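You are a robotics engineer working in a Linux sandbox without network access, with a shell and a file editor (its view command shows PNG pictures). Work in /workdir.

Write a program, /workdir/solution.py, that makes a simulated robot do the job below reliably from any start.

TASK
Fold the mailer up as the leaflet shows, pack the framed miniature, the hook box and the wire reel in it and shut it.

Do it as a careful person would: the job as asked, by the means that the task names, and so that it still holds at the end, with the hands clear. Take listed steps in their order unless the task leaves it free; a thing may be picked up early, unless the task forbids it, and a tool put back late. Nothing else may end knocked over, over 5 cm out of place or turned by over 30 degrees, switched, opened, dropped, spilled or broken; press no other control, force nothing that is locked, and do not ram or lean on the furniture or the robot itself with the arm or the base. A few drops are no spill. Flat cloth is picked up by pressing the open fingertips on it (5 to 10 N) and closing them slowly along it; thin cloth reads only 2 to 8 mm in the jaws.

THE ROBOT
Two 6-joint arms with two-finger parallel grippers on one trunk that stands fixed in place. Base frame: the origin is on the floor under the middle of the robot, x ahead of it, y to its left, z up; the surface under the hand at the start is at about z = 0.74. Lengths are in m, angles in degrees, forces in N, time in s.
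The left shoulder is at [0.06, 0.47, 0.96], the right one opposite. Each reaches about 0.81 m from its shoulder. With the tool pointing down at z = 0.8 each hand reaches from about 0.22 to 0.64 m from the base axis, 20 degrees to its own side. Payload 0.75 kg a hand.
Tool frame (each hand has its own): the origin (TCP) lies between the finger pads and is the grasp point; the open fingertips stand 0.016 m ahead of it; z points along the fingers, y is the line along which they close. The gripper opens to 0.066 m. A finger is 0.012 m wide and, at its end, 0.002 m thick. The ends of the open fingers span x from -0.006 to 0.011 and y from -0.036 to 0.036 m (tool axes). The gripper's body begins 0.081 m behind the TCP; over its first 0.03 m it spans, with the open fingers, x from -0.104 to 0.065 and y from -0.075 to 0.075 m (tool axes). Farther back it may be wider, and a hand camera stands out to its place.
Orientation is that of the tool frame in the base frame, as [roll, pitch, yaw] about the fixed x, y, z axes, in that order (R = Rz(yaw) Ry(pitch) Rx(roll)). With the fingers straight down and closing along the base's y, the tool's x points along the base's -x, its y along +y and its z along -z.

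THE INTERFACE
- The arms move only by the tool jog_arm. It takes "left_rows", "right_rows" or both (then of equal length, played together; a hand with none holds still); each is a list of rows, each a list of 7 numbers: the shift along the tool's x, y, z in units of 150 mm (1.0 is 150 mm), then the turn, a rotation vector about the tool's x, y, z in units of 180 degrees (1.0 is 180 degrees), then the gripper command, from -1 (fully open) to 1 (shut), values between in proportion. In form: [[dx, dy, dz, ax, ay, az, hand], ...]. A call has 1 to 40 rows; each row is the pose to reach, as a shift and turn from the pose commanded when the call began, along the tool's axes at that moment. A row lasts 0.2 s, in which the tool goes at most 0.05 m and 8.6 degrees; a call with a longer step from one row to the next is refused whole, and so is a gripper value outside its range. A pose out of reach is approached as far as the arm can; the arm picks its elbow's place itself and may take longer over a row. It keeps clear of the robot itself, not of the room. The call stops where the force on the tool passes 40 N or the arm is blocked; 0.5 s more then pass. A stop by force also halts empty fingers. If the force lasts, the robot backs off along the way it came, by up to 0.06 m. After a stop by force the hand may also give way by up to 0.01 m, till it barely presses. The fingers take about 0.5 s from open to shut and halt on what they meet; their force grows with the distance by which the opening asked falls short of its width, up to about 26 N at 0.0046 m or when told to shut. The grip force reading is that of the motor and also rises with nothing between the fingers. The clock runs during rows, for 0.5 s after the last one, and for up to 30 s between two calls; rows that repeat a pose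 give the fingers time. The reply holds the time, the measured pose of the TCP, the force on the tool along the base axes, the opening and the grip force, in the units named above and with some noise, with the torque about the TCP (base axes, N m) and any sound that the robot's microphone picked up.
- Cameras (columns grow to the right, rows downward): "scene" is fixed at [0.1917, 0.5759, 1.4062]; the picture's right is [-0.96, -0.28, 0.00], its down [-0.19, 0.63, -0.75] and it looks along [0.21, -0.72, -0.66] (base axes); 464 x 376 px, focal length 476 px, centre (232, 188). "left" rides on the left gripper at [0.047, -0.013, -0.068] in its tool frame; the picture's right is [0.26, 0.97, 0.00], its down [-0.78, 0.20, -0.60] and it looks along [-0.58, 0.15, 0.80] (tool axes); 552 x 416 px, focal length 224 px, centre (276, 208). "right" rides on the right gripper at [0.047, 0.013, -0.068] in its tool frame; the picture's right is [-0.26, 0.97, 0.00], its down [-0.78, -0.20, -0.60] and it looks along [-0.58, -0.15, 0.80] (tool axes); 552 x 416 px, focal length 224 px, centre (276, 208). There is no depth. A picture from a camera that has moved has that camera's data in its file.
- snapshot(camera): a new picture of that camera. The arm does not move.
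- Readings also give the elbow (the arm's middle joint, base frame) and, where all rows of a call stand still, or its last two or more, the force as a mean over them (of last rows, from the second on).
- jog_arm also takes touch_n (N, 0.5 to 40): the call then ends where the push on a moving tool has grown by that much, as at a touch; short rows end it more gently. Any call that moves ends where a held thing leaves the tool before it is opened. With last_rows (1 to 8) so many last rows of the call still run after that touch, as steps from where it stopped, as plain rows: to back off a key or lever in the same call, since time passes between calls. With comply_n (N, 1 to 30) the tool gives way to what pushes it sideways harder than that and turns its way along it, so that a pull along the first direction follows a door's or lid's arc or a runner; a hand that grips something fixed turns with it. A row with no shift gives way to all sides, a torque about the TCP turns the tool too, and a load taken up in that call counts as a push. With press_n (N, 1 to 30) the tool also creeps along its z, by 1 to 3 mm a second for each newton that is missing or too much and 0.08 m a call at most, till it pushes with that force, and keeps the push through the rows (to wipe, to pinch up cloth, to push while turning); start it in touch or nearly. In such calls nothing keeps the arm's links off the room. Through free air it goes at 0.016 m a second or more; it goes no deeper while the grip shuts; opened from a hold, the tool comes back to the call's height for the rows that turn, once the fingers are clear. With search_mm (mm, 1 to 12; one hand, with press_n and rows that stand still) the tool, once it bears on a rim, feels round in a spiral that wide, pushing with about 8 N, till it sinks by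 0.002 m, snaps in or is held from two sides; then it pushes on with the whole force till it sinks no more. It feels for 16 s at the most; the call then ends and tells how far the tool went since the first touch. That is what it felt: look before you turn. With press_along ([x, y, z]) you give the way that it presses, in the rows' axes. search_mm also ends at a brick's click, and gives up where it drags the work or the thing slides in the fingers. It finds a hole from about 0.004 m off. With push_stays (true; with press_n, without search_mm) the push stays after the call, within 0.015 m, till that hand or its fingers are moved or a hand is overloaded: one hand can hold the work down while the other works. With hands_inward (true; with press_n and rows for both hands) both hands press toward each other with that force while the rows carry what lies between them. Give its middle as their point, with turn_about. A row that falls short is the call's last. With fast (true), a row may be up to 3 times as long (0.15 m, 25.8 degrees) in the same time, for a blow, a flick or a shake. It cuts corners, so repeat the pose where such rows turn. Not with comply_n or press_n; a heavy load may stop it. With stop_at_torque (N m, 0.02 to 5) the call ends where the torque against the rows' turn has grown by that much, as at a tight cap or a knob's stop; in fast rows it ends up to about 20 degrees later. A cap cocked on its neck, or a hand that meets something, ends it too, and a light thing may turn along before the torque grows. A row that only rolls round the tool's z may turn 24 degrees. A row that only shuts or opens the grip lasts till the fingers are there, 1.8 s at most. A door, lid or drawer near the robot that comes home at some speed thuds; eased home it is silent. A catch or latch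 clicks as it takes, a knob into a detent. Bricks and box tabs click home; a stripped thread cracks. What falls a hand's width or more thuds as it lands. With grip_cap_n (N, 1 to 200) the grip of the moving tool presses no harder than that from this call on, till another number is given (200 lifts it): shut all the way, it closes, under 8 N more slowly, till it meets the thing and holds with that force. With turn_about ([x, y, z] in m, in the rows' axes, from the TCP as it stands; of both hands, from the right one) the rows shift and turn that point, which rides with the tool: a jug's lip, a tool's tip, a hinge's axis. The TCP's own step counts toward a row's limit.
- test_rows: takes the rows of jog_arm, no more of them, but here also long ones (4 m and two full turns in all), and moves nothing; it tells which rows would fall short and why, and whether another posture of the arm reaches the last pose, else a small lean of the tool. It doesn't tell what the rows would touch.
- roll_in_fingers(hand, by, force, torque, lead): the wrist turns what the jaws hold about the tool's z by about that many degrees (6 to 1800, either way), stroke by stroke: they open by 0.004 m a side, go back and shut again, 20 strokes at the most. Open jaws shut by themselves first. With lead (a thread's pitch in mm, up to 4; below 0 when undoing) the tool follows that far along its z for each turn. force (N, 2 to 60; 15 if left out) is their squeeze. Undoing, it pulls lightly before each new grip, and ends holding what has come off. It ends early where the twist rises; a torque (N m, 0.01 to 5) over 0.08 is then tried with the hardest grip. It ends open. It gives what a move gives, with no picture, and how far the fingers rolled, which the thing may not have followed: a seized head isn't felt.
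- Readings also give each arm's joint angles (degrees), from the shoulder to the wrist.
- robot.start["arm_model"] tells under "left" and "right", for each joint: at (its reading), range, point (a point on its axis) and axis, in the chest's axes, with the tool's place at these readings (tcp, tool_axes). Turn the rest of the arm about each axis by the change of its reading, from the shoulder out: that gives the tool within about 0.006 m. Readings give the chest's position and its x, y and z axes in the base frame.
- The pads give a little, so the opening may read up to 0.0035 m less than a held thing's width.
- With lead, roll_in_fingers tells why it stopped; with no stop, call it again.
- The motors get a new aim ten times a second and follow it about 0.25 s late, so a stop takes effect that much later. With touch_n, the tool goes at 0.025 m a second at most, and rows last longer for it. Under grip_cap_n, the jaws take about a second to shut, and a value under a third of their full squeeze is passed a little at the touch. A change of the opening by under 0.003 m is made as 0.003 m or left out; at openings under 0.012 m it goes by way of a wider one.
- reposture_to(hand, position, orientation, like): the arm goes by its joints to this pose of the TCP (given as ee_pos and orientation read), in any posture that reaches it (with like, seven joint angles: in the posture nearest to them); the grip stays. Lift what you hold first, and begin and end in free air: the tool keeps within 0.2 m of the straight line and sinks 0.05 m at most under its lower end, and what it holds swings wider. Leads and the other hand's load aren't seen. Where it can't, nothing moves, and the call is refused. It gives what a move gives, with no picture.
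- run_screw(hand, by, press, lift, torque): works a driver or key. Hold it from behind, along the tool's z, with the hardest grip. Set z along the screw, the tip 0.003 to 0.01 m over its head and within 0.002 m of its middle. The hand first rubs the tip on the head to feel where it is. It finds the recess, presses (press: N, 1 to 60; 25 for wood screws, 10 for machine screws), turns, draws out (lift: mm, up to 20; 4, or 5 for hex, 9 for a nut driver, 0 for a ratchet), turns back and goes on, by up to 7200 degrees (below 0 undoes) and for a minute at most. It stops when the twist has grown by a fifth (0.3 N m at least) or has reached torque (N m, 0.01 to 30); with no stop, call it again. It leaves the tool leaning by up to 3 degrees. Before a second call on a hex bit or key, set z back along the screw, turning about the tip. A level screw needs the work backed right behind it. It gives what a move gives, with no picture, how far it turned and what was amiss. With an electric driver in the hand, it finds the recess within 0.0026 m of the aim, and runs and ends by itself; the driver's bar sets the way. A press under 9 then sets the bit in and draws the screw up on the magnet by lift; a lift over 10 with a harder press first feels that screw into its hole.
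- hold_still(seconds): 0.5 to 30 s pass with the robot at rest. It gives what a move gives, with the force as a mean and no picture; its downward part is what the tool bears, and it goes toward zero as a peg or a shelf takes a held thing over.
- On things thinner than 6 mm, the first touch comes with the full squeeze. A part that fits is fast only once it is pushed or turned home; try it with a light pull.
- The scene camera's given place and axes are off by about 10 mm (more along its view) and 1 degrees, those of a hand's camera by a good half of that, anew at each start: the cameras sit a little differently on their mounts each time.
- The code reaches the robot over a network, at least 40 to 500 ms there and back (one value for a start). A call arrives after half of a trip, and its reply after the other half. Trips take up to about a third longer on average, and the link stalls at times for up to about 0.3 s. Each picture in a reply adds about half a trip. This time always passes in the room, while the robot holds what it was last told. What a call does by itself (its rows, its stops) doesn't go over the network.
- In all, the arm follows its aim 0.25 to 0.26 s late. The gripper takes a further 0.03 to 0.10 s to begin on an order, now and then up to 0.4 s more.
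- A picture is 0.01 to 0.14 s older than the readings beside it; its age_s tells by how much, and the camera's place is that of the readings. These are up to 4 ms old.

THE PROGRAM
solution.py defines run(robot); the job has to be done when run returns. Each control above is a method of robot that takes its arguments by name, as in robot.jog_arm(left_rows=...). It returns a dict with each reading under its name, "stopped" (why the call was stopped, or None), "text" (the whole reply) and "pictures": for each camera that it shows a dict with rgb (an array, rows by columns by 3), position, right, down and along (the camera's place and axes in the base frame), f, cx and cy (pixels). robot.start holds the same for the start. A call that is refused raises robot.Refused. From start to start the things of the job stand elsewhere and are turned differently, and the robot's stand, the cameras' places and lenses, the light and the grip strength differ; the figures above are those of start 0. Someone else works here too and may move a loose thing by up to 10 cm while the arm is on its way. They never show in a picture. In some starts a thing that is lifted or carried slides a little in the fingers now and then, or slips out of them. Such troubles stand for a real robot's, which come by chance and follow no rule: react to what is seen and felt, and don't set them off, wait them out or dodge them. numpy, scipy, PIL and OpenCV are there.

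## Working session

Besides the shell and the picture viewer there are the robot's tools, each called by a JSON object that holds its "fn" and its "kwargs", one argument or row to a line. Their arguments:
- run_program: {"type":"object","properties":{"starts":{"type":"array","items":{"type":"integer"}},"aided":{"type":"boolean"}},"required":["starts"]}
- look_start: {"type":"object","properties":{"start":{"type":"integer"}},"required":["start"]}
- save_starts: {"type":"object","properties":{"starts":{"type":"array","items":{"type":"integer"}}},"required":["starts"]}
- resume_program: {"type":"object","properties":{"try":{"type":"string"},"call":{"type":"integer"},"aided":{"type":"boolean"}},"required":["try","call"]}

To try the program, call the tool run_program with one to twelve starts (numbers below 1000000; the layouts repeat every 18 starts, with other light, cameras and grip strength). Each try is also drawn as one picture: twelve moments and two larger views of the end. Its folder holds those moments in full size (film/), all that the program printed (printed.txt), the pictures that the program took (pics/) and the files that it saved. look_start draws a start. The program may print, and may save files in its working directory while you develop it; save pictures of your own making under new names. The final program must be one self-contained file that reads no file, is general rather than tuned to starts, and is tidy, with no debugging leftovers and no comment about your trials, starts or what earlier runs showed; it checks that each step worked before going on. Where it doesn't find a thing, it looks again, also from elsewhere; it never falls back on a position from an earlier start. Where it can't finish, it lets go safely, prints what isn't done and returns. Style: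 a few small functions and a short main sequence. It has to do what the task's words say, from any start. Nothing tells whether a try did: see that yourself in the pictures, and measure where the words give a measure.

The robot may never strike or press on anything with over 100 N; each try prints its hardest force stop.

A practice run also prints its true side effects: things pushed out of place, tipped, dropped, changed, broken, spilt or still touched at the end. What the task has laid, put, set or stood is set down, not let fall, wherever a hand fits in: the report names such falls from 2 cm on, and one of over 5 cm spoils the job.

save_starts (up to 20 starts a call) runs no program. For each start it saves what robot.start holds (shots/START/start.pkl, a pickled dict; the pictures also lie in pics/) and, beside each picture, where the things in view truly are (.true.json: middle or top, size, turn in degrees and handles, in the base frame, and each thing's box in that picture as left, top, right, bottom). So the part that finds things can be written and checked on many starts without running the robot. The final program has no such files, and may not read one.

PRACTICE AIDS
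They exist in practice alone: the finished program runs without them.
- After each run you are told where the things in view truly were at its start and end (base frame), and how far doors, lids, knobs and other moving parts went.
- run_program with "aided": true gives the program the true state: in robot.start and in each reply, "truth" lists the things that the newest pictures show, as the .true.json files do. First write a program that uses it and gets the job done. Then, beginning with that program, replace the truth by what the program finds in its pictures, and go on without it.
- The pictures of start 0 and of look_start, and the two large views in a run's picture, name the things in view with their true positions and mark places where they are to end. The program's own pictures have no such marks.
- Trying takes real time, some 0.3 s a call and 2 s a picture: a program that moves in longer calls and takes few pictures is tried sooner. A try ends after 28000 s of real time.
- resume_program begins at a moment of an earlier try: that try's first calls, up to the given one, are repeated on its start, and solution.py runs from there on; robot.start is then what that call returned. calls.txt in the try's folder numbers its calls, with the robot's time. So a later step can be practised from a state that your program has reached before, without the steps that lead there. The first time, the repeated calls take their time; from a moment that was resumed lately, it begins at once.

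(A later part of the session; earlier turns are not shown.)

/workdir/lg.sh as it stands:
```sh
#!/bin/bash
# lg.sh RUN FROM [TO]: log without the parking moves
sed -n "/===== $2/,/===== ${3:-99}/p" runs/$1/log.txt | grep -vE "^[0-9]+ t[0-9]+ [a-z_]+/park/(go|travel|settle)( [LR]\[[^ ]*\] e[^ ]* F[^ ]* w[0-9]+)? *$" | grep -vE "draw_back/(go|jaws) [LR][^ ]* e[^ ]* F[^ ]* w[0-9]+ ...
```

```bash
cd /workdir; W=200 ./lg.sh 064_start4 6 6 | cut -c1-200 | head -110
```

```text
# ===== 6 roll the side walls over
366 more_views/snap 
# look err [ 0.1 -0.2 -0.3] 
368 pinch/go R[59,-101,36] e[-2,-1,-2] F[1,0,2] w37 
369 pinch/jaws R[58,-101,36] e[-2,0,-2] F[0,0,1] w10 
370 pinch/jaws R[58,-100,36] e[-2,0,-2] F[1,0,5] w2 
371 steer_back_wall/go R[27,-101,27] e[-1,-1,0] F[-1,-1,4] w2 back=90 M[4,4,-1,2,0]
372 raise_back_wall/go R[27,-101,27] e[-1,-1,-1] F[0,-1,10] w2 
374 more_views/snap 
# look err [ 0.5 -1.1 -0.1] 
376 raise_side_wall/go L[-2,212,18] e[0,-2,-1] F[-3,1,2] w66 
377 raise_side_wall/go L[-1,49,86] e[2,0,2] F[-2,4,4] w66 Lt=18 Lo=81 Li=62
378 raise_side_wall/wait R[29,-99,26] e[-1,-1,-1] F[0,-2,12] w2 
379 raise_side_wall/go L[-1,147,141] e[1,0,1] F[1,0,-2] w66 Lt=8 Li=34
383 more_views/snap 
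# look err [-0.5 -1.2 -0.2] 
385 crease_wall_top/go L[-3,176,54] e[-1,1,-1] F[0,0,1] w0 Lo=46 Li=37
386 crease_wall_top/go L[2,96,69] e[4,-3,3] F[9,1,18] w0 Lt=60 Lo=90 Lfe=92 Lbe=95 Lw=-3
387 crease_wall_top/wait L[2,95,69] e[4,-4,2] F[8,2,17] w0 R[30,-99,26] e[-1,-1,-1] F[-1,-1,10] w2 Lt=65 Li=34 Lfe=90 Lbe=90
388 crease_wall_top/go L[-1,185,130] e[1,0,0] F[0,-1,-3] w0 Lt=36
392 more_views/snap 
# look err [ 0.6 -0.2 -0.7] 
394 roll_wall/go L[-5,204,57] e[-1,0,0] F[1,1,3] w66 Lo=51
395 roll_wall/go L[0,88,23] e[2,0,3] F[-2,4,3] w32 Lt=68 Lo=90 Li=85
396 roll_wall/go L[-3,89,22] e[-1,-2,1] F[3,-6,-2] w36 
397 roll_wall/jaws L[-3,92,22] e[-1,1,1] F[1,-2,0] w25 Li=93
398 roll_wall/go L[-4,92,25] e[-2,-3,1] F[4,-6,-4] w25 
399 roll_wall/jaws L[-2,97,25] e[0,2,1] F[3,-3,-1] w14 Li=107
400 roll_wall/go L[-5,98,45] e[-3,0,-3] F[3,-5,-3] w14 Lt=59 Rbe=88 M[6,5,-1,2,0]
401 roll_wall/jaws L[-4,100,45] e[-2,2,-3] F[1,-2,0] w8 Lt=63 Li=117
402 roll_wall/go L[-4,102,43] e[-2,0,-5] F[-1,3,13] w12 
403 roll_wall/wait L[-4,102,43] e[-2,0,-5] F[-2,3,14] w12 R[30,-101,26] e[-1,-2,-1] F[1,0,10] w2 
404 roll_wall/go L[-4,101,44] e[-2,-1,1] F[-1,4,-1] w12 
406 draw_back/jaws L[-1,98,46] e[1,-4,3] F[1,-1,-1] w50 Lt=51 Lo=87 Li=94
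407 draw_back/go L[-31,84,105] e[-1,0,0] F[0,0,-3] w50 Lt=39 Li=69 Lfe=86
411 more_views/snap 
# look err [ 0.6 -0.4 -0.3] Lt 47/39 
413 roll_wall/go L[-5,205,56] e[0,1,-1] F[0,1,2] w66 Lo=52
414 roll_wall/go L[0,88,21] e[2,0,1] F[-2,5,3] w33 Lt=52 Lo=89 Li=102 Lfe=89 Lw=-0
415 roll_wall/go L[-2,88,21] e[0,-3,0] F[2,-6,-3] w32 
416 roll_wall/jaws L[-1,91,21] e[1,0,0] F[2,-3,-3] w24 Lt=54 Li=109
417 roll_wall/go L[-3,92,23] e[-1,-3,-1] F[4,-5,-3] w23 
418 roll_wall/jaws L[-2,96,23] e[0,1,-1] F[3,-4,-3] w15 Lt=57 Li=116
419 roll_wall/go L[-3,97,46] e[-1,-1,-2] F[2,-6,-4] w15 Lt=55 Li=112 M[5,4,1,2,0]
420 roll_wall/jaws L[-3,99,46] e[-1,1,-2] F[2,-4,-1] w8 Lt=59 Lo=90 Li=120
421 roll_wall/go L[-4,101,44] e[-2,0,-4] F[-2,3,14] w12 Lt=61
422 roll_wall/wait L[-4,101,44] e[-2,0,-4] F[-2,3,14] w12 R[30,-101,26] e[0,-2,-1] F[1,0,11] w2 Li=118
423 roll_wall/go L[-2,101,46] e[0,-1,2] F[2,-2,0] w12 
425 draw_back/jaws L[-1,98,47] e[1,-3,3] F[-1,0,-1] w50 Lt=50 Lo=87 Li=95
426 draw_back/go L[-30,83,107] e[1,-1,2] F[0,0,-4] w50 Lt=39 Li=71 Lfe=86
430 more_views/snap 
# look err [-0.2  0.4 -0.3] Lt 52/39 
432 roll_wall/go L[-5,204,57] e[-1,0,0] F[-1,0,2] w66 Lo=52
433 roll_wall/go L[1,88,22] e[3,0,2] F[-4,5,3] w33 Lt=51 Lo=89 Li=103 Lfe=89
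434 roll_wall/go L[0,89,21] e[2,-2,0] F[5,-6,-2] w33 
435 roll_wall/jaws L[0,92,20] e[2,1,-1] F[2,-2,-4] w25 Lt=54 Li=108
436 roll_wall/go L[-2,93,23] e[0,-2,-1] F[4,-6,-3] w25 
437 roll_wall/jaws L[-2,97,22] e[0,2,-2] F[2,-3,-3] w16 Lt=57 Li=116
438 roll_wall/go L[-4,98,46] e[-2,0,-2] F[2,-4,-3] w15 Lt=52 Li=112
439 roll_wall/jaws L[-4,100,47] e[-2,2,-1] F[1,-1,0] w8 Lt=58 Lo=90 Li=121 Lw=1 M[4,6,1,2,0]
440 roll_wall/go L[-4,102,45] e[-2,0,-3] F[-4,4,16] w12 Lt=61 Li=119
441 roll_wall/wait L[-4,102,45] e[-2,0,-3] F[-3,4,16] w12 R[30,-101,26] e[0,-3,-2] F[1,-2,9] w2 
442 roll_wall/go L[-3,101,45] e[-1,0,0] F[-2,2,0] w12 
444 draw_back/jaws L[-1,98,47] e[1,-3,2] F[1,-2,-2] w50 Lt=49 Lo=87 Li=95
445 draw_back/go L[-31,84,107] e[0,0,1] F[0,1,-4] w50 Lt=39 Li=72 Lfe=86
449 more_views/snap 
# look err [ 0.3  0.1 -0. ] Lt 57/39 
# PRINT 6 TROUBLE the left outer wall panel is not bent far enough
452 draw_back/go L[-62,227,240] e[2,1,1] F[0,-1,-2] w66 Rbe=86
455 draw_back/go R[31,-97,30] e[1,2,2] F[-1,-1,-2] w2 Rbe=88 M[1,8,3,3,2]
456 draw_back/jaws R[32,-96,31] e[2,2,3] F[1,1,-1] w34 back=45 M[-2,7,3,1,0]
458 park/go R[-13,-101,130] e[0,1,0] F[0,-1,-3] w34 Lo=51
461 more_views/snap 
# look err [-0.1 -0.3 -0.8] Lt 57/39 Li 40/72 Lfe 92/86 
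463 pinch/go R[56,-99,36] e[-2,1,-2] F[0,0,2] w37 M[4,5,1,5,4]
464 pinch/jaws R[55,-99,36] e[-2,1,-3] F[0,0,1] w10 
465 pinch/jaws R[55,-99,36] e[-2,1,-3] F[0,0,5] w2 Rbe=90
466 steer_back_wall/go R[26,-100,28] e[-1,0,1] F[0,0,2] w2 back=87 M[3,5,-1,2,1]
467 raise_back_wall/go R[26,-101,26] e[-1,-1,-1] F[1,0,9] w2 
469 crease_wall_top/go L[-3,174,55] e[-1,-1,0] F[0,-1,2] w0 
470 crease_wall_top/go L[-5,89,66] e[-3,-10,-1] F[7,0,14] w0 Lt=41 Lo=61 Li=77 Lfe=109
471 crease_wall_top/wait L[-6,89,66] e[-4,-10,-1] F[5,0,15] w0 R[26,-101,26] e[-1,-1,-1] F[1,1,8] w2 
472 crease_wall_top/go L[-1,185,130] e[1,0,0] F[0,-1,-3] w0 Lt=39 Li=72
476 more_views/snap 
# look err [-0.1  0.2 -0. ] Lt 69/39 
478 roll_wall/go L[-4,204,57] e[0,0,0] F[0,0,2] w65 Lo=52 Lfe=90
479 roll_wall/go L[0,88,21] e[2,0,1] F[-2,4,3] w32 Lt=53 Lo=88 Li=102
480 roll_wall/go L[-2,89,20] e[0,-2,-1] F[4,-5,-2] w32 Li=104
481 roll_wall/jaws L[-1,92,20] e[1,1,-1] F[2,-4,-3] w24 Li=109
482 roll_wall/go L[-3,93,24] e[-1,-2,0] F[4,-5,-3] w24 
483 roll_wall/jaws L[-1,96,24] e[1,1,0] F[2,-3,-3] w15 Lt=56 Lo=90 Li=116
484 roll_wall/go L[-3,98,46] e[-1,0,-2] F[3,-5,-4] w16 Lt=52 Li=113 Rbe=88 M[5,5,-1,2,0]
485 roll_wall/jaws L[-3,99,46] e[-1,1,-2] F[4,-6,-3] w8 Lt=57 Li=122
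486 roll_wall/go L[-4,101,44] e[-2,-1,-4] F[-2,2,14] w12 Lt=66 Li=114
487 roll_wall/wait L[-4,101,44] e[-2,-1,-4] F[-1,1,14] w12 R[29,-101,26] e[-2,-1,-1] F[0,0,8] w2 
488 roll_wall/go L[-3,100,46] e[-1,-2,2] F[-1,2,-1] w12 
489 draw_back/go L[-3,100,47] e[-1,-2,2] F[-1,1,-1] w12 Lt=64 Li=116
490 draw_back/jaws L[-1,99,48] e[1,-3,4] F[1,0,-1] w50 Lt=50 Lo=87 Li=96
491 draw_back/go L[-30,85,105] e[1,1,-1] F[0,-1,-3] w50 Lt=39 Li=72 Lfe=86 back=89
495 more_views/snap 
# look err [-0.1  0.1 -0.2] Lt 68/39 
497 roll_wall/go L[-4,202,56] e[0,-2,-1] F[1,0,3] w66 Lo=52
498 roll_wall/go L[0,88,22] e[2,0,2] F[-2,4,3] w32 Lt=52 Lo=88 Li=102 Lfe=89
499 roll_wall/go L[-1,89,21] e[1,-2,0] F[3,-6,-3] w32 Li=105
500 roll_wall/jaws L[-1,92,21] e[1,1,0] F[3,-4,-2] w23 Lt=54 Li=110
501 roll_wall/go L[-2,93,23] e[0,-2,-1] F[4,-5,-4] w26 
502 roll_wall/jaws L[-1,97,23] e[1,2,-1] F[3,-3,-2] w14 Lt=56 Lo=90 Li=118
503 roll_wall/go L[-4,98,46] e[-2,0,-2] F[2,-5,-4] w14 Lt=52 Li=114
504 roll_wall/jaws L[-3,99,46] e[-1,1,-2] F[2,-3,0] w8 Lt=58 Li=121 M[5,5,-1,2,0]
505 roll_wall/go L[-3,101,44] e[-1,-1,-4] F[-1,3,13] w12 Lt=66 Li=114
```

```bash
cd /workdir; for r in runs/064_start*; do echo "$r: $(grep -h 'crease_wall_top/wait\|crease_wall_top/go' $r/log.txt | grep -o ' [LR][toi]=[-0-9]*\|wait' | tr -d '\n')"; done; for r in runs/064_start*; do echo "$r $(grep -c 'press_wall_top/press\|roll_side_wall/press_wall_top/go' $r/log.txt) $(grep 'heard' $r/log.txt | sed 's/ [LR]\[.*!heard://' | cut -c1-70 | tr '\n' '|')"; done
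```

```text
runs/064_start11:  Lo=44 Lo=90 Lt=84wait Lt=49 Ri=45 Ro=46 Ri=42 Rt=84 Ro=90wait Rt=86 Rt=49
runs/064_start13:  Lo=43 Li=40 Lo=91 Lt=61wait Lt=82 Li=38 Lt=44 Ri=48 Ro=44 Rt=83 Ri=35 Ro=91wait Rt=84 Rt=48 Ri=41
runs/064_start14:  Lo=45 Li=44 Lo=90 Lt=82 Li=41wait Lt=85 Lt=49 Ri=44 Ro=44 Ri=43 Rt=84 Ro=90wait Rt=49
runs/064_start15:  Lo=43 Li=43 Lo=90 Lt=74 Li=40wait Lt=83 Lt=46 Ri=47 Ro=44 Rt=83 Ri=37 Ro=91wait Rt=85 Rt=49 Ri=42
runs/064_start17:  Lo=45 Li=44 Lt=76 Lo=91 Li=42wait Lt=83 Li=35 Lt=47 Li=39 Ro=45 Rt=85 Ro=90wait Rt=48
runs/064_start2:  Lo=46 Li=38 Lo=91 Lt=72 Li=37wait Lt=85 Lt=48 Ri=40 Ro=45 Rt=85 Ro=90wait Rt=50
runs/064_start3:  Lo=45 Li=39 Lo=91 Lt=84 Li=37wait Lo=52 Lt=49 Ri=45 Ro=44 Ri=37 Rt=84 Ro=91wait Ri=41 Rt=49 Ro=52
runs/064_start36:  Lo=46 Lo=91 Lt=81wait Lt=84 Lt=48 Ri=37 Ro=48 Rt=85 Ro=90wait Rt=49
runs/064_start4:  Lo=46 Li=37 Lt=60 Lo=90wait Lt=65 Li=34 Lt=36 Lt=41 Lo=61 Li=77wait Lt=39 Li=72
runs/064_start45:  Lo=44 Lt=36 Lo=88 Lt=77wait Lt=44 Ro=45 Ri=40 Rt=84 Ro=90 Ri=38wait Rt=49
runs/064_start6:  Lo=44 Li=41 Lo=90 Lt=81 Li=39wait Lt=85 Lt=49 Ri=44 Ro=44 Ri=42 Rt=84 Ro=91wait Rt=48
runs/064_start8: 
runs/064_start11 0 389 t791 bend/roll_wall/go click, click Lt=80 Li=100 Ro=2 M[-6,0,0,5,2|442 t914 bend/roll_wall/go click, click Ri=100 Rt=80 M[-2,-4,-1,1,0]|
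runs/064_start13 0 407 t817 bend/roll_wall/go click, click Lt=88 Li=93 Lbe=90 M[-6,1,0,1,|460 t933 bend/roll_wall/go click, click Rt=84 Ri=97|
runs/064_start14 0 459 t956 bend/roll_wall/go click, click Lt=80 Li=100|512 t1081 bend/roll_wall/go click, click Ri=100 Rt=80|
runs/064_start15 0 492 t948 bend/roll_wall/go click, click Lt=80 Li=101 M[5,1,-1,1,0]|545 t1061 bend/roll_wall/go click, click Rt=80 Ri=100 M[3,-3,-1,7,3]|
runs/064_start17 2 410 t815 roll_side_walls/roll_side_wall/wait click, click |455 t918 bend/roll_wall/jaws click, click Ri=100 Rt=80 M[-5,0,0,4,1]|
runs/064_start2 0 407 t924 bend/roll_wall/go click, click Lt=80 Li=101 M[4,-1,-1,1,0]|460 t1057 bend/roll_wall/go click, click Ri=100 Rt=80 Ro=90|
runs/064_start3 0 490 t1115 bend/roll_wall/go click, click Lt=80 Li=100|543 t1249 bend/roll_wall/go click, click Ri=97 Rt=83|
runs/064_start36 0 461 t1025 bend/roll_wall/go click, click Lo=90 Lt=80 Li=100 Ro=3 M[-1,|512 t1149 bend/roll_wall/go click, click Ri=100 Rt=81 Ro=90 M[0,-4,-1,|
runs/064_start4 0 
runs/064_start45 0 402 t852 bend/roll_wall/go click, click Lt=80 Li=101 Ro=2 M[2,11,2,5,2|453 t971 bend/roll_wall/go click, click Rt=80 Ro=90 Ri=100 M[1,4,0,8,4|
runs/064_start6 0 399 t844 bend/roll_wall/go click, click Lo=90 Lt=86 Li=94|452 t966 bend/roll_wall/go click, click Ri=95 Rt=86|
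runs/064_start8 0 
```

```bash
cd /workdir; for r in runs/064_start*; do grep -h -B1 'crease_wall_top/wait' $r/log.txt | sed 's/roll_side_wall\/crease_wall_top\///; s/ t[0-9]* / /' | grep -v '^--' | cut -c1-135 | sed "s/^/${r#runs/064_start} /"; done | grep -v " go R" 
```

```text
11 373 go L[-1,95,67] e[1,-4,0] F[8,1,17] w0 Lo=90 Lt=84 Lbe=94
11 374 wait L[-2,95,67] e[0,-4,0] F[6,3,16] w0 R[31,-101,27] e[-1,-1,-1] F[1,-1,9] w2 
11 425 wait L[-20,101,39] e[-1,1,-1] F[1,-2,13] w9 R[-1,-95,66] e[1,4,0] F[5,-3,16] w0 Rt=86
13 389 go L[-1,93,68] e[1,-6,2] F[7,0,16] w0 Lfe=92 Lo=91 Lt=61 Lbe=96
13 390 wait L[-3,92,66] e[-1,-7,-1] F[7,-1,13] w0 R[29,-100,27] e[-1,-2,0] F[0,1,10] w2 Lfe=90 Lt=82 Li=38 Lbe=93
13 443 wait L[-19,101,38] e[0,4,-3] F[1,-2,14] w8 R[2,-98,66] e[4,1,0] F[5,-5,20] w0 Rbe=105 Rt=84 Rfe=104
14 441 go L[-1,95,66] e[1,-4,-1] F[8,-1,15] w0 Lo=90 Lt=82 Li=41 Lbe=92
14 442 wait L[-1,95,65] e[1,-4,-1] F[8,0,16] w0 R[33,-100,26] e[-1,-2,-1] F[1,-1,9] w2 Lt=85
14 495 wait L[-19,100,37] e[-1,3,-3] F[1,-2,13] w9 R[-1,-97,66] e[1,2,0] F[3,-3,20] w0 
15 471 go L[0,94,68] e[2,-5,1] F[5,3,18] w0 Lo=90 Lt=74 Lfe=91 Li=40 Lbe=96
15 472 wait L[0,93,67] e[2,-6,0] F[4,1,17] w0 R[31,-102,26] e[0,-2,-1] F[2,0,9] w2 Lt=83 Lbe=93
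15 528 wait L[-18,101,40] e[0,3,-1] F[1,-2,14] w9 R[4,-100,66] e[6,-1,0] F[7,-4,18] w0 Rt=85 Rfe=103 Rbe=103
17 374 go L[-1,99,67] e[1,0,0] F[3,6,21] w0 Lt=76 Lo=91 Li=42 Lbe=110 Lfe=95
17 375 wait L[-1,99,66] e[1,0,0] F[5,5,21] w0 R[32,-100,25] e[1,-3,-2] F[1,-1,10] w2 Lt=83 Li=35
17 439 wait L[-20,100,38] e[-1,3,-3] F[1,-3,12] w9 R[0,-98,65] e[2,1,-1] F[5,-2,19] w0 
2 389 go L[-1,93,67] e[1,-6,1] F[9,-1,14] w0 Lo=91 Lbe=96 Lt=72 Li=37
2 390 wait L[-2,93,66] e[0,-6,0] F[8,-1,15] w0 R[30,-100,26] e[-2,-1,-1] F[1,0,9] w2 Lbe=92 Lt=85
2 443 wait L[-18,99,38] e[0,2,-2] F[1,-1,13] w8 R[-1,-98,66] e[1,1,-1] F[4,-5,21] w0 
3 472 go L[0,96,67] e[2,-3,0] F[7,1,17] w0 Lfe=93 Lo=91 Lt=84 Li=37 Lbe=98
3 473 wait L[-1,96,66] e[1,-3,0] F[7,1,18] w0 R[31,-101,26] e[-1,1,-1] F[1,0,9] w2 
3 526 wait L[-18,102,38] e[1,3,-2] F[0,-1,14] w9 R[4,-100,67] e[6,-1,1] F[6,-5,20] w0 
36 445 go L[-1,95,66] e[1,-4,0] F[4,3,18] w0 Lfe=94 Lo=91 Lt=81 Lbe=103
36 446 wait L[-1,95,66] e[1,-4,-1] F[4,3,18] w0 R[34,-101,25] e[0,-1,-2] F[1,0,8] w2 Lt=84
36 497 wait L[-17,101,39] e[1,1,-2] F[1,-1,14] w8 R[-1,-97,66] e[1,2,0] F[3,-6,18] w0 M[2,0,0,1,0]
4 386 go L[2,96,69] e[4,-3,3] F[9,1,18] w0 Lt=60 Lo=90 Lfe=92 Lbe=95 Lw=-3
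4 387 wait L[2,95,69] e[4,-4,2] F[8,2,17] w0 R[30,-99,26] e[-1,-1,-1] F[-1,-1,10] w2 Lt=65 Li=34 Lfe=90 Lbe=90
4 470 go L[-5,89,66] e[-3,-10,-1] F[7,0,14] w0 Lt=41 Lo=61 Li=77 Lfe=109
4 471 wait L[-6,89,66] e[-4,-10,-1] F[5,0,15] w0 R[26,-101,26] e[-1,-1,-1] F[1,1,8] w2 
45 386 go L[1,94,68] e[3,-5,1] F[7,-1,17] w0 Lo=88 Lt=77
45 387 wait L[1,94,68] e[3,-5,1] F[8,-1,18] w0 R[31,-99,25] e[-1,-2,-2] F[1,-1,7] w2 
45 438 wait L[-18,100,41] e[1,2,0] F[0,-2,13] w9 R[-1,-94,66] e[1,5,0] F[5,-2,16] w0 
6 381 go L[0,95,66] e[2,-4,-1] F[7,1,14] w0 Lo=90 Lt=81 Li=39
6 382 wait L[-1,95,65] e[1,-4,-1] F[6,0,16] w0 R[30,-99,28] e[-1,0,1] F[1,0,11] w2 Lt=85
6 435 wait L[-19,101,38] e[0,3,-2] F[0,-1,15] w8 R[3,-99,66] e[5,0,0] F[7,-4,17] w0 Rbe=100 Rfe=99
```

```bash
cd /workdir; for r in runs/064_start3 runs/064_start15 runs/064_start36; do echo $r; grep -h -B7 -A3 'stopped in row' $r/log.txt | sed 's/ t[0-9]* / /' | cut -c1-170 | head -42; done; grep -h "press/go" runs/064_start*/log.txt | grep hold_base | grep -o "F\[[-0-9,]*\]" | awk -F, '{gsub(/\]/,"",$3); if ($3>8) print $3}' | sort -n | uniq -c | tr '\n' ';'
```

```text
runs/064_start3
259 more_views/park/go R[1,-230,176] e[1,0,1] F[-2,0,0] w66 
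260 more_views/park/travel R[-54,-200,175] e[1,0,0] F[4,1,-1] w66 
# look err [-1.  -0.1  0.9] front 25/30 
261 bend/fold_front_wall/travel R[-81,-63,105] e[1,-1,0] F[-2,-4,1] w66 
262 bend/fold_front_wall/go R[-83,-62,17] e[-2,0,-1] F[0,1,2] w66 
263 fold_front_wall/over_bend/go R[-12,-57,35] e[-7,5,6] F[-10,-7,11] w15 Lfe=-7 Rfe=-7 front=140
264 fold_front_wall/over_bend/wait L[28,29,4] e[0,1,1] F[1,2,21] w0 R[-10,-56,33] e[-5,6,4] F[-6,-4,10] w14 Lfe=-17 Rfe=-17 front=142
265 fold_front_wall/over_bend/go R[-22,-58,43] e[22,4,-10] F[-2,-1,1] w13 !stopped in row 4 (right hand): the held thing left the tool; the commanded pose is now the meas
266 go/recover/go L[28,29,4] e[0,1,1] F[1,-2,21] w0 
267 fold_front_wall/over_bend/go R[-44,-62,51] e[0,0,-3] F[-2,-4,1] w50 front=84
268 fold_front_wall/park/go R[-44,-61,129] e[0,1,-1] F[0,0,-2] w50 
--
306 hold_base/press/go R[-1,-24,5] e[-1,1,2] F[-2,-1,25] w0 M[-1,4,0,1,0]
308 look/more_views/snap 
# look err [-0.2 -0.2  0.6] 
309 start_side_flap/lift_flap/travel L[-4,210,103] e[-2,2,-2] F[-4,3,1] w66 
310 start_side_flap/lift_flap/go L[-3,211,11] e[-1,2,-2] F[0,-1,2] w66 
311 start_side_flap/lift_flap/go L[-1,210,5] e[1,9,0] F[-8,18,18] w66 
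312 start_side_flap/lift_flap/go L[-2,210,5] e[0,9,0] F[-2,4,22] w66 
313 start_side_flap/lift_flap/go L[-4,201,6] e[-2,-1,1] F[-1,0,0] w66 !stopped in row 3 (right hand): the force on the tool passed its limit at 40 N (the readings are fro
314 go/recover/go R[-3,-25,5] e[-2,2,2] F[2,5,24] w0 
# PRINT the left arm was stopped: stopped in row 3 (right hand): the force on the tool passed its limit at 40 N (the readings are from after the stop); the commanded pose
315 let_go/draw_back/go L[-5,201,6] e[-1,0,0] F[-1,1,-1] w66 
316 let_go/draw_back/jaws L[-5,201,6] e[-1,0,0] F[-1,1,0] w66 
317 let_go/draw_back/go L[-4,213,73] e[0,2,-3] F[-2,1,-3] w66 
--
479 bend/roll_wall/travel L[-4,209,120] e[0,0,-1] F[1,0,1] w66 
480 bend/roll_wall/go L[-5,203,57] e[0,-1,0] F[2,0,2] w66 Lfe=89 Lbe=93
481 bend/roll_wall/go L[-1,88,21] e[1,0,1] F[-3,5,3] w34 Lo=90 Lt=88 Li=64 back=90
482 bend/roll_wall/go L[-2,89,22] e[0,-2,0] F[3,-5,-3] w34 Lbe=91
483 bend/roll_wall/jaws L[-1,92,21] e[1,1,0] F[2,-2,-3] w25 Lt=90 Li=72
484 bend/roll_wall/go L[-2,93,25] e[0,-2,1] F[4,-6,-3] w24 Lbe=89
485 bend/roll_wall/jaws L[0,96,26] e[2,1,2] F[1,-1,1] w16 Lt=75 Li=96
486 bend/roll_wall/go L[-2,100,35] e[0,2,-13] F[1,-1,0] w14 !stopped in row 4 (left hand): the held thing left the tool; the commanded pose is now the measured one Lt=70 
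487 go/recover/go R[31,-102,26] e[-1,0,-1] F[0,2,9] w2 
488 bend/roll_wall/go L[-3,100,46] e[-1,2,-2] F[1,-5,-2] w14 
489 bend/roll_wall/jaws L[-3,100,46] e[-1,2,-2] F[1,-4,0] w9 Li=111
--
# look err [-0.3 -1.3  0.8] 
532 bend/roll_wall/travel R[-7,-211,118] e[-3,-2,-3] F[-1,-1,1] w66 
533 bend/roll_wall/go R[-6,-204,55] e[-2,0,-2] F[0,1,2] w66 Rfe=91
534 bend/roll_wall/go R[-2,-87,20] e[0,1,0] F[-2,-3,2] w35 Ri=74 Rt=81 Ro=88 Rfe=89 Rbe=89 M[-3,3,0,1,0]
runs/064_start15
276 more_views/park/go R[3,-229,176] e[3,1,1] F[-4,-1,0] w66 
277 more_views/park/travel R[-55,-199,176] e[0,1,1] F[4,2,-1] w66 
# look err [ 0.4 -0.9  0.6] 
278 bend/fold_front_wall/travel R[-82,-63,106] e[0,-1,1] F[-1,-3,1] w66 
279 bend/fold_front_wall/go R[-83,-64,18] e[-1,-2,0] F[1,-1,2] w66 
280 fold_front_wall/over_bend/go R[-11,-57,33] e[-6,5,5] F[-9,-8,13] w16 Lfe=-8 Rfe=-8 front=140
281 fold_front_wall/over_bend/wait L[24,31,3] e[-3,-1,0] F[3,-3,20] w0 R[-10,-57,32] e[-5,5,4] F[-7,-5,10] w16 Lfe=-13 Rfe=-13 front=141
282 fold_front_wall/over_bend/go R[-21,-58,43] e[22,4,-11] F[-1,0,2] w13 !stopped in row 4 (right hand): the held thing left the tool; the commanded pose is now the measu
283 go/recover/go L[24,31,3] e[-2,-1,0] F[-1,-1,22] w0 
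284 fold_front_wall/over_bend/go R[-45,-62,51] e[-1,0,-3] F[-2,-4,0] w50 front=83
285 fold_front_wall/park/go R[-44,-63,129] e[0,-1,-1] F[1,0,-2] w50 
--
324 start_side_flap/park/settle 
326 look/more_views/snap 
# look err [-0.4  0.7  0.4] 
327 start_side_flap/lift_flap/travel L[-1,209,105] e[1,1,0] F[-5,3,1] w66 
328 start_side_flap/lift_flap/go L[-3,211,13] e[-1,2,-1] F[1,-1,2] w66 back=45
329 start_side_flap/lift_flap/go L[-2,210,5] e[0,8,0] F[-9,14,15] w66 
330 start_side_flap/lift_flap/go L[-2,210,5] e[0,8,0] F[-3,2,18] w66 
331 start_side_flap/lift_flap/go L[-6,200,6] e[-4,-2,1] F[-1,1,0] w66 !stopped in row 3 (right hand): the force on the tool passed its limit at 40 N (the readings are fro
332 go/recover/go R[-2,-27,4] e[-1,1,2] F[-2,2,24] w0 
# PRINT the left arm was stopped: stopped in row 3 (right hand): the force on the tool passed its limit at 40 N (the readings are from after the stop); the commanded pose
333 let_go/draw_back/go L[-6,200,6] e[0,0,0] F[0,1,0] w66 
334 let_go/draw_back/jaws L[-6,200,6] e[0,0,0] F[0,1,0] w66 
335 let_go/draw_back/go L[-5,209,76] e[1,-2,1] F[0,0,-3] w66 
--
337 let_go/park/travel L[-56,200,172] e[-1,0,-3] F[4,-3,-1] w66 
339 look/more_views/snap 
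# look err [-0.5  1.   0.4] 
340 start_side_flap/lift_flap/travel L[-2,207,104] e[0,-1,-1] F[-3,3,0] w66 
341 start_side_flap/lift_flap/go L[-4,210,8] e[-2,2,-5] F[-2,1,2] w66 
342 start_side_flap/lift_flap/go L[-3,210,5] e[-1,8,0] F[-10,17,19] w66 
343 start_side_flap/lift_flap/go L[-3,210,5] e[-1,8,-1] F[-3,5,24] w66 
344 start_side_flap/lift_flap/go L[-5,200,7] e[-3,-2,2] F[-2,2,0] w66 !stopped in row 3 (right hand): the force on the tool passed its limit at 40 N (the readings are fro
345 go/recover/go R[-1,-27,4] e[-1,1,2] F[0,2,21] w0 
# PRINT the left arm was stopped: stopped in row 3 (right hand): the force on the tool passed its limit at 40 N (the readings are from after the stop); the commanded pose
346 let_go/draw_back/go L[-5,200,7] e[0,0,0] F[0,0,-1] w66 
347 let_go/draw_back/jaws L[-5,200,7] e[0,0,0] F[1,-1,0] w66 
348 let_go/draw_back/go L[-6,210,76] e[-1,-1,0] F[0,-1,-4] w66 
--
534 bend/roll_wall/travel R[-6,-211,120] e[-2,-2,-1] F[1,1,2] w66 
535 bend/roll_wall/go R[-7,-207,54] e[-2,-3,-3] F[-2,-1,0] w66 Ro=52 Rfe=92
runs/064_start36
138 look/more_views/snap 
# look err [ 0.7 -0.1 -0.2] 
139 fold_back_ear/lift_flap/travel L[80,121,104] e[0,-1,-1] F[-7,5,0] w66 
140 fold_back_ear/lift_flap/go L[80,123,12] e[0,1,-1] F[0,-1,1] w66 
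141 fold_back_ear/lift_flap/go L[80,118,4] e[0,3,-1] F[-2,10,8] w66 
142 fold_back_ear/lift_flap/go L[80,118,4] e[0,3,-1] F[2,-2,13] w66 
143 fold_back_ear/lift_flap/go L[80,118,5] e[0,2,-1] F[4,5,4] w66 
144 fold_back_ear/lift_flap/go L[83,114,13] e[3,-1,7] F[-1,2,0] w66 !stopped in row 4 (right hand): the force on the tool passed its limit at 40 N (the readings are from 
145 go/recover/go R[-3,-25,3] e[0,-2,0] F[3,0,23] w0 
# PRINT the left arm was stopped: stopped in row 4 (right hand): the force on the tool passed its limit at 40 N (the readings are from after the stop); the commanded pose
146 let_go/draw_back/go L[83,114,13] e[0,0,0] F[-2,3,0] w66 
147 let_go/draw_back/jaws L[83,114,13] e[0,0,0] F[0,1,0] w66 
148 let_go/draw_back/go L[82,127,79] e[-1,1,-2] F[6,-6,-1] w66 
--
153 look/more_views/snap 
# look err [ 0.4 -0.3  0.5] 
154 fold_back_ear/lift_flap/travel L[81,123,104] e[1,1,-1] F[-6,6,0] w66 
155 fold_back_ear/lift_flap/go L[80,124,11] e[0,1,-2] F[0,-2,2] w66 
156 fold_back_ear/lift_flap/go L[80,118,5] e[0,3,0] F[-7,14,7] w66 
157 fold_back_ear/lift_flap/go L[80,118,4] e[0,3,-1] F[0,0,14] w66 
158 fold_back_ear/lift_flap/go L[81,117,7] e[1,2,2] F[-8,17,4] w66 Lbe=7
159 fold_back_ear/lift_flap/go L[83,116,8] e[3,1,3] F[2,-1,-1] w66 !stopped in row 3 (right hand): the force on the tool passed its limit at 40 N (the readings are from a
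160 go/recover/go R[-3,-22,3] e[1,-3,0] F[1,-2,23] w0 
# PRINT the left arm was stopped: stopped in row 3 (right hand): the force on the tool passed its limit at 40 N (the readings are from after the stop); the commanded pose
161 let_go/draw_back/go L[82,117,7] e[-1,1,-1] F[5,-5,-1] w66 Lbe=5
162 let_go/draw_back/jaws L[82,117,7] e[-1,1,-1] F[6,-5,0] w66 
163 let_go/draw_back/go L[81,126,77] e[-1,-1,-1] F[7,-7,-1] w66 
--
324 hold_base/press/go L[26,27,3] e[-2,-1,0] F[4,-4,19] w0 M[4,-3,0,1,0]
326 look/more_views/snap 
# look err [-0.7 -0.7  0.3] Lbe 69/94 
327 bend/fold_front_wall/travel R[-82,-62,104] e[0,0,-1] F[-2,-5,0] w66 
328 bend/fold_front_wall/go R[-84,-63,18] e[-3,-1,-1] F[0,2,2] w66 
329 fold_front_wall/over_bend/go R[-13,-58,32] e[-8,4,4] F[-8,-6,9] w15 Lfe=-9 front=140 Rfe=-9
330 fold_front_wall/over_bend/wait L[26,30,2] e[-2,-1,-1] F[2,-2,19] w0 R[-12,-58,32] e[-7,4,3] F[-8,-5,10] w15 Lfe=-12 Rfe=-12
331 fold_front_wall/over_bend/go R[-23,-60,43] e[20,2,-11] F[-1,0,1] w13 !stopped in row 4 (right hand): the held thing left the tool; the commanded pose is now the measu
332 go/recover/go L[26,30,2] e[-2,-1,-1] F[-1,-2,22] w0 
333 fold_front_wall/over_bend/go R[-45,-62,51] e[-1,0,-2] F[-2,-5,1] w51 front=83
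334 fold_front_wall/park/go R[-45,-61,128] e[-1,1,-2] F[-1,0,-3] w51 
```

```bash
cd /workdir; sed -n '/^def roll_wall/,/^def press_wall_top/p' src_059/p3.py; W=170 ./lg.sh 059_start4 6 6 | grep "roll_wall\|press_wall\|heard\|crease_wall" | cut -c1-170 | head -50; cat ed.py; cat res.sh
```

```text
def roll_wall(arm):
    """Roll the inner wall over between the jaws, pinch the double wall and stroke down till the tabs click home."""
    s, job, R = arm.side, arm.job, arm.hand(0, 24)

    def outer(y, z, gap, tilt, lean=24):
        return finger(vec(-2, s * y, z), arm.hand(tilt, lean), gap, s)

    def middle(y, z, down=0):
        return vec(-2, s * y, z), R, None, -down * Z

    lean = arm.lean_to_reach(vec(-2, 170 * s, 60), 20, 12)
    arm.travel(*outer(240, 110, OPEN, 20, lean)[:3])
    arm.go(outer(235, 46, OPEN, 20, lean))
    arm.go(outer(177, 54, OPEN, 20, max(lean, 16)), outer(137, 50, OPEN, 20, 23), outer(120, 50, 56, 20), outer(104, 51, 46, 20),
           outer(104, 43, 40, 14), outer(104, 32, 36, 6), outer(105, 20, 34, 0), step=6)
    for gap, y, z in ((25, 91, 21), (17, 95, 24), (8, 98.5, 28)):
        arm.go(middle(y, z), step=4)
        arm.jaws(gap)
    for down in (14, 20, 24):
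        arm.go(middle(WALL_Y, 28), middle(WALL_Y, 20, down), step=2)
        job.wait(2)
        if 'click' in job.heard or down == 24:
            break
        arm.go(middle(WALL_Y, arm.pose()[0][2]))
        arm.jaws(13)
        arm.go(middle(WALL_Y - 0.5, 28), step=4)
        arm.jaws(8)
    arm.go(middle(WALL_Y, arm.pose()[0][2]))
    arm.draw_back(70, OPEN)
    arm.park()


def press_wall_top(arm, force=13):
371 crease_wall_top/go L[-2,176,53] e[0,1,-2] F[1,0,2] w0 Lo=45
372 crease_wall_top/go L[0,96,68] e[2,-3,2] F[4,5,18] w0 Lt=65 Lo=90 Li=23 Lfe=90
373 crease_wall_top/wait L[-1,97,68] e[1,-2,1] F[3,5,19] w0 R[31,-99,27] e[-1,0,-1] F[0,0,10] w2 Lt=68
374 crease_wall_top/go L[-1,185,130] e[1,0,0] F[1,-1,-3] w0 Lt=38 Li=19
380 roll_wall/go L[-5,205,57] e[-1,1,0] F[1,-1,2] w66 Lo=51 Lfe=88
381 roll_wall/go L[1,88,24] e[3,0,4] F[-2,4,4] w33 Lt=71 Lo=90 Li=82
382 roll_wall/go L[-2,90,22] e[0,-1,1] F[4,-6,-2] w33 
383 roll_wall/jaws L[-1,92,23] e[1,1,2] F[0,-3,1] w26 Lt=72 Li=88
384 roll_wall/go L[-2,92,25] e[0,-3,1] F[3,-6,-4] w25 
385 roll_wall/jaws L[-1,96,24] e[1,1,0] F[2,-5,-2] w16 Li=99 Lfe=90
386 roll_wall/go L[-2,97,27] e[0,-2,-1] F[2,-6,-5] w16 
387 roll_wall/jaws L[-2,100,27] e[0,1,-1] F[1,-4,1] w9 Lt=69 Li=111
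388 roll_wall/go L[-3,100,18] e[-1,1,-2] F[3,-4,12] w9 Lt=72 Li=108
389 roll_wall/wait L[-3,100,17] e[-1,0,-3] F[4,-4,10] w9 R[31,-99,27] e[-1,0,-1] F[1,-1,10] w2 
390 roll_wall/go L[-2,100,18] e[0,1,1] F[-2,2,-2] w9 
391 roll_wall/jaws L[-1,99,19] e[1,-1,2] F[0,1,-2] w13 Li=106
392 roll_wall/go L[-1,99,29] e[1,-1,1] F[2,-3,-3] w13 
393 roll_wall/jaws L[0,100,29] e[2,1,1] F[1,-2,0] w9 
394 roll_wall/go L[-10,103,5] e[-8,4,-15] F[2,-7,7] w10 Lt=78 Li=102 Rbe=88 M[3,8,1,1,0]
395 roll_wall/wait L[-10,103,5] e[-8,4,-15] F[2,-7,8] w10 R[30,-97,27] e[-2,2,-1] F[0,2,9] w2 
396 roll_wall/go L[-3,103,7] e[-1,3,2] F[-4,6,2] w9 M[7,7,-1,2,0]
397 roll_wall/jaws L[0,100,9] e[2,1,4] F[-3,5,1] w14 Lt=76
398 roll_wall/go L[0,100,26] e[2,1,-2] F[2,-1,-5] w14 
399 roll_wall/jaws L[0,102,27] e[2,2,-1] F[2,-1,0] w10 Li=104
400 roll_wall/go L[-4,103,12] e[-2,3,-8] F[4,-6,15] w9 
401 roll_wall/wait L[-5,103,9] e[-4,3,-11] F[5,-7,12] w9 R[31,-98,26] e[-1,1,-1] F[1,1,10] w2 Lt=79 Li=101
402 roll_wall/go L[-3,102,10] e[-1,3,1] F[-3,4,0] w9 
411 press_wall_top/go L[0,101,76] e[0,1,0] F[-2,3,2] w0 
412 press_wall_top/go L[0,100,67] e[0,0,1] F[0,0,18] w0 
417 press_wall_top/go L[0,100,75] e[0,0,-1] F[-3,3,3] w0 
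418 press_wall_top/go L[1,99,68] e[1,-1,2] F[4,-5,19] w0 !heard: click, click Li=99
446 crease_wall_top/go R[-2,-175,55] e[0,0,0] F[1,0,2] w0 Ri=39 Ro=47
447 crease_wall_top/go R[-1,-95,66] e[1,4,0] F[3,-4,17] w0 Ri=37 Rt=84 Ro=90 Rbe=90
448 crease_wall_top/wait L[-19,100,41] e[0,2,0] F[2,-2,14] w9 R[-1,-95,66] e[1,4,0] F[3,-4,18] w0 
449 crease_wall_top/go R[-2,-185,130] e[0,0,0] F[0,2,-4] w0 Rt=49
455 roll_wall/go R[-6,-204,57] e[-1,0,0] F[1,0,2] w66 Ro=52
456 roll_wall/go R[-2,-87,22] e[0,1,2] F[-2,-4,3] w33 Ri=61 Rt=91 Ro=90 M[3,7,1,1,0]
457 roll_wall/go R[-2,-89,20] e[0,2,-1] F[2,5,-3] w33 Ri=64
458 roll_wall/jaws R[-2,-92,20] e[0,-1,-1] F[2,4,-3] w24 Ri=69 Rt=94
459 roll_wall/go R[-3,-91,24] e[-1,4,0] F[2,8,-5] w24 M[2,6,0,3,1]
460 roll_wall/jaws R[-2,-93,25] e[0,2,1] F[2,4,0] w20 Ri=83 Rt=84
461 roll_wall/go R[-3,-94,27] e[-1,4,-1] F[2,7,-4] w18 Ri=89 Rt=80
462 roll_wall/jaws R[-3,-98,27] e[-1,1,-1] F[0,2,-3] w11 Ri=108 Rt=70
463 roll_wall/go R[-4,-99,17] e[-2,0,-3] F[2,4,12] w9 !heard: click, click Ri=99 Rt=82 M[2,5,0,1,0]
464 roll_wall/wait L[-19,101,40] e[0,2,0] F[1,0,13] w9 R[-4,-99,16] e[-2,0,-4] F[1,4,11] w9 
465 roll_wall/go R[-2,-99,17] e[0,1,1] F[-1,-1,-3] w9 
"""tiny edit helper"""
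def sub(f,*pairs):
    f=f'/workdir/src/{f}.py'; s=open(f).read()
    for a,b in zip(pairs[::2],pairs[1::2]):
        assert s.count(a)==1,(s.count(a),a); s=s.replace(a,b)
    open(f,'w').write(s)
def redef(f,name,text):
    """replace a top-level function"""
    import re
    f=f'/workdir/src/{f}.py'; s=open(f).read(); m=re.search(r'^def '+name+r'\(.*?(?=^\S|\Z)(?<=\n)',s+'\n\n',re.S|re.M)
    i=s.index(f'def {name}('); m=re.search(r'\n\n\n(?=\S)',s[i:]); j=i+m.start() if m else len(s.rstrip('\n'))
    s=s[:i]+text.strip('\n')+s[j:] if text else s[:i]+s[j+3:]
    open(f,'w').write(s)
#!/bin/bash
# res.sh RUN STAGE [LAST] [override.py]: build solution.py for a resume; prints the call number
python3 - "$@" <<'P'
import sys,pickle
run,k=sys.argv[1:3]; b=open(f'/workdir/runs/{run}/stage{k}.pkl','rb').read()
import zlib,base64
o=f"import zlib\nRESUME=zlib.decompress(base64.b64decode({base64.b64encode(zlib.compress(b))!r}))\nLAST={sys.argv[3] if len(sys.argv)>3 else 99}\n"
if len(sys.argv)>4: o+=open(sys.argv[4]).read()
open('/workdir/v/res.py','w').write(o); print('call',pickle.loads(b)[0])
P
./build.sh src/dev.py v/res.py
```

```bash
cd /workdir; grep -h -B4 -A2 'does not reach' runs/064_start14/log.txt | sed 's/ t[0-9]* / /' | cut -c1-260; echo; W=170 ./lg.sh 064_start3 9 9 | grep "look\|wait\|PRINT\|pinch/jaws" | cut -c1-170; echo; grep -h -B8 -A12 'not in the fingers' runs/064_start15/log.txt | sed 's/ t[0-9]* / /' | cut -c1-160
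```

```text
171 fold_back_ear/lift_flap/go R[79,-127,19] e[-1,0,-2] F[0,4,-3] w66 !right hand out of reach, approached as far as the arm can: row 12 (row 12: the arm can't take that pose from this posture; short by 0.007 m and 2.0 de Rbe=14
172 lift_flap/go/settle 
173 bend/fold_back_ear/go R[77,-126,20] e[-3,-14,-1] F[0,3,-1] w66 !right hand out of reach, approached as far as the arm can: row 1 (row 1: the arm can't take that pose from this posture; short by 0.008 m and 2.0 degr 
174 fold_back_ear/go/settle 
# PRINT the right arm does not reach
175 let_go/draw_back/go R[78,-126,19] e[0,0,0] F[1,1,-1] w66 
176 let_go/draw_back/jaws R[78,-126,19] e[0,0,0] F[0,1,-2] w66 
--
195 fold_back_ear/lift_flap/go R[79,-128,19] e[-1,-1,-1] F[1,5,-3] w66 !right hand out of reach, approached as far as the arm can: row 12 (row 12: the arm can't take that pose from this posture; short by 0.007 m and 2.0 de Rbe=25
196 lift_flap/go/settle 
197 bend/fold_back_ear/go R[77,-126,20] e[-3,-14,-1] F[0,3,-1] w66 !right hand out of reach, approached as far as the arm can: row 1 (row 1: the arm can't take that pose from this posture; short by 0.008 m and 3.0 degr 
198 fold_back_ear/go/settle 
# PRINT the right arm does not reach
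199 let_go/draw_back/go R[77,-127,20] e[0,-1,0] F[0,0,-1] w66 
200 let_go/draw_back/jaws R[77,-127,20] e[0,-1,0] F[0,1,-1] w66 

# look err [-0.2 -1.3  0.5] 
626 pinch/jaws L[-20,101,39] e[-1,1,-2] F[-3,4,1] w17 
627 pinch/jaws L[-20,100,39] e[-1,1,-2] F[-3,3,2] w9 W[-23,-37,-108,12,0]
# look err [ 0.  -1.2  0.6] 
633 pinch/jaws R[55,-64,201] e[1,0,-2] F[-2,-1,1] w9 
634 pinch/jaws R[54,-64,201] e[0,1,-2] F[-3,-1,0] w2 lid=0
636 turn_flap/wait L[-21,102,38] e[-2,1,-3] F[0,-2,13] w9 R[22,-65,165] e[0,0,1] F[-3,-2,5] w2 
# look err [-0.  -1.1 -0.3] 
# look err [-0.2 -1.2 -0.1] 
659 pinch/jaws R[54,-132,114] e[1,1,-1] F[-3,-4,1] w10 
660 pinch/jaws R[54,-131,114] e[1,1,-1] F[-4,-2,2] w2 
662 turn_flap/wait L[-12,110,39] e[6,10,-2] F[2,4,14] w9 R[15,-99,118] e[2,0,4] F[-6,-13,5] w3 
# look err [-1.4  0.2 -0.3] 
# look err [-0.6 -0.4  0.8] 
686 over_bend/wait L[-19,102,38] e[4,9,-3] F[1,1,13] w9 R[39,-57,97] e[-3,1,-3] F[-3,-2,2] w0 F[1,40,180,11,0]
# look err [-0.6 -0.7  0.4] Rw 83/96 
707 over_bend/wait L[-20,101,38] e[3,8,-3] F[2,0,14] w9 R[39,-55,98] e[-3,3,-2] F[-3,-2,1] w0 
# look err [-0.4 -0.7 -0.1] Rw 83/102 
728 over_bend/wait L[-20,101,38] e[3,8,-3] F[0,1,13] w9 R[39,-55,99] e[-4,2,-1] F[-3,-3,1] w0 W[-22,-36,-108,11,0]
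# look err [-0.3 -0.9  0.1] Rw 83/102 
# PRINT 9 TROUBLE the right wing panel is not bent far enough
# look err [ 0.2 -0.5  0.3] Rw 83/102 Rbe 84/90 
760 pinch/jaws L[-18,98,39] e[1,-1,-1] F[-1,2,2] w16 tuck=76 M[-1,2,0,1,0] F[0,39,178,11,0] W[-22,-35,-109,11,0]
761 pinch/jaws L[-18,99,39] e[1,-1,-1] F[-2,2,1] w9 M[0,0,0,2,0] H[32,-34,90,12,0]
# look err [-0.3 -0.8  0.5] Rw 83/102 
768 over_bend/wait L[-19,102,39] e[1,0,-1] F[2,-3,12] w9 R[41,-56,98] e[-2,2,-2] F[-3,-1,2] w0 H[29,-30,90,11,0]
# look err [-0.5 -0.8  0.3] 
# look err [-0.3  0.   0.3] Rbe 84/90 
795 pinch/jaws R[-18,-97,41] e[0,2,0] F[-3,-3,3] w17 
796 pinch/jaws R[-18,-98,41] e[0,2,0] F[-3,-3,3] w9 M[0,5,0,3,1] F[2,42,178,12,1] H[32,-29,90,12,1]
# look err [-0.3 -1.3  0.8] Rbe 84/90 
802 pinch/jaws L[55,132,113] e[0,0,-2] F[-3,2,0] w10 
803 pinch/jaws L[55,132,113] e[0,0,-2] F[-5,2,-1] w2 
805 turn_flap/wait L[16,99,118] e[1,0,2] F[-7,11,3] w2 R[-17,-108,40] e[5,-6,-1] F[1,-2,14] w9 
# look err [-0.9 -1.4  0.4] Rbe 84/90 
# look err [-0.5 -1.5 -0.1] Rbe 84/90 
829 over_bend/wait L[39,56,97] e[-3,-2,-3] F[-3,3,2] w0 R[-22,-101,39] e[3,-5,-2] F[2,0,12] w9 
# look err [-0.6 -1.2  0.6] Rbe 84/90 
# look err [-1.  -0.4  0.3] Rbe 84/90 Lbe 84/90 
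856 pinch/jaws R[-19,-97,41] e[0,2,0] F[-2,-2,2] w16 
857 pinch/jaws R[-18,-98,40] e[1,2,0] F[-4,-5,2] w9 tuck=77 M[0,5,0,3,2] F[2,44,178,13,2] H[32,-28,89,12,2] W[-21,-32,-108,14,2]
# look err [ 0.1 -1.5  0.5] Lbe 84/90 Rbe 84/90 
# look err [-0.7 -0.6  1. ] Lbe 84/90 tuck 74/57 
875 tip_lid/wait L[0,100,68] e[0,0,2] F[1,0,19] w0 R[-20,-17,100] e[3,-2,-1] F[1,0,3] w0 
# look err [-0.2  0.1  0.4] Lbe 84/90 tuck 74/57 
# look err [-0.4 -0.3  0.5] Lbe 84/90 tuck 74/57 
898 shut_lid/wait L[0,100,68] e[0,0,2] F[0,0,18] w0 
# look err [-0.5 -0.6 -0.2] Lbe 84/90 lid 84/91 

# look err [ 1.  -0.3  0.6] 
584 pack/hover/travel R[11,-345,129] e[1,0,-1] F[-3,-2,0] w66 
585 pack/hover/go R[27,-368,87] e[0,0,-1] F[1,1,1] w66 
587 pack/hover/snap 
588 pack/carry/go R[25,-370,29] e[-2,-1,-1] F[1,1,2] w66 H[-22,-389,171,8,0]
589 pack/carry/go R[26,-370,8] e[-1,-1,0] F[-3,-2,2] w66 
590 pack/carry/jaws R[26,-370,8] e[0,-1,0] F[-2,-1,0] w58 
591 pack/carry/jaws R[26,-370,8] e[0,0,0] F[-2,-1,1] w0 
# PRINT the hook box is not in the fingers
592 pack/draw_back/go R[27,-370,8] e[0,0,0] F[-3,-1,2] w0 
593 pack/draw_back/jaws R[28,-370,7] e[1,-1,0] F[-4,-1,2] w66 
594 pack/draw_back/go R[32,-335,66] e[0,-1,-2] F[-1,0,-3] w66 
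595 pack/withdraw/go R[10,-346,128] e[0,-1,-2] F[4,3,-2] w66 
596 withdraw/park/go R[8,-346,129] e[-2,-1,-1] F[4,2,-1] w66 
597 withdraw/park/travel R[-55,-200,174] e[0,0,-1] F[4,2,0] w66 
598 search_thing/park/go R[-55,-200,173] e[0,0,-2] F[5,1,0] w66 
599 search_thing/park/travel R[-56,-200,173] e[-1,0,-2] F[4,2,-1] w66 
601 pack/search_thing/snap 
602 search_thing/overview/travel R[138,-208,208] e[0,1,-2] F[-7,-2,-1] w66 
604 search_thing/overview/snap 
605 search_thing/overview/travel R[120,-260,209] e[-1,0,-1] F[5,2,-1] w66 
```

```bash
cd /workdir; grep -h "look err" runs/064_start*/log.txt | grep -o "[A-Za-z]* -\?[0-9]*/-\?[0-9]*" | awk '{split($2,a,"/"); d=a[1]-a[2]; if (d>12||d<-12) print $1, a[1]"/"a[2]}' | sort | uniq -c | sort -k2,2 -k1,1nr | awk '{printf "%s %s x%s; ", $2,$3,$1}'; echo; grep -c WRONG runs/064_start*/log.txt; grep -h WRONG runs/064_start*/log.txt | head
```

```text
Lbe 69/90 x23; Lbe 69/94 x19; Lbe 68/90 x2; Lfe 0/90 x1; Li 16/40 x1; Li 37/10 x1; Li 38/23 x1; Li 39/10 x1; Li 39/23 x1; Li 40/72 x1; Lt 68/39 x3; Lt 57/39 x2; Lt 52/39 x1; Lt 69/39 x1; Rfe 0/91 x2; Rfe -0/90 x1; Rfe -0/91 x1; Ri 15/44 x2; Ri 15/42 x1; Ri 16/42 x1; Ri 38/20 x1; Ri 39/20 x1; Rt 34/4 x1; Rw 86/102 x8; Rw 83/102 x5; Rw 87/102 x3; Rw 83/100 x1; Rw 83/96 x1; front 107/84 x4; front 81/33 x2; front 106/84 x1; tuck 69/56 x4; tuck 70/56 x4; tuck 72/56 x4; tuck 70/55 x3; tuck 73/56 x3; tuck 74/57 x3; tuck 68/55 x1; tuck 71/56 x1; tuck 72/57 x1; 
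runs/064_start11/log.txt:0
runs/064_start13/log.txt:0
runs/064_start14/log.txt:2
runs/064_start15/log.txt:0
runs/064_start17/log.txt:0
runs/064_start2/log.txt:0
runs/064_start3/log.txt:0
runs/064_start36/log.txt:2
runs/064_start4/log.txt:0
runs/064_start45/log.txt:0
runs/064_start6/log.txt:0
runs/064_start8/log.txt:0
# look err [ 3.3  0.8 -1.1] WRONG
# look err [ 3.   0.8 -1. ] WRONG
# look err [-5.7  1.3  0.1] front 81/33 Lbe 69/94 WRONG
# look err [-5.7 -0.8 -0.3] front 81/33 Lbe 69/94 WRONG
```

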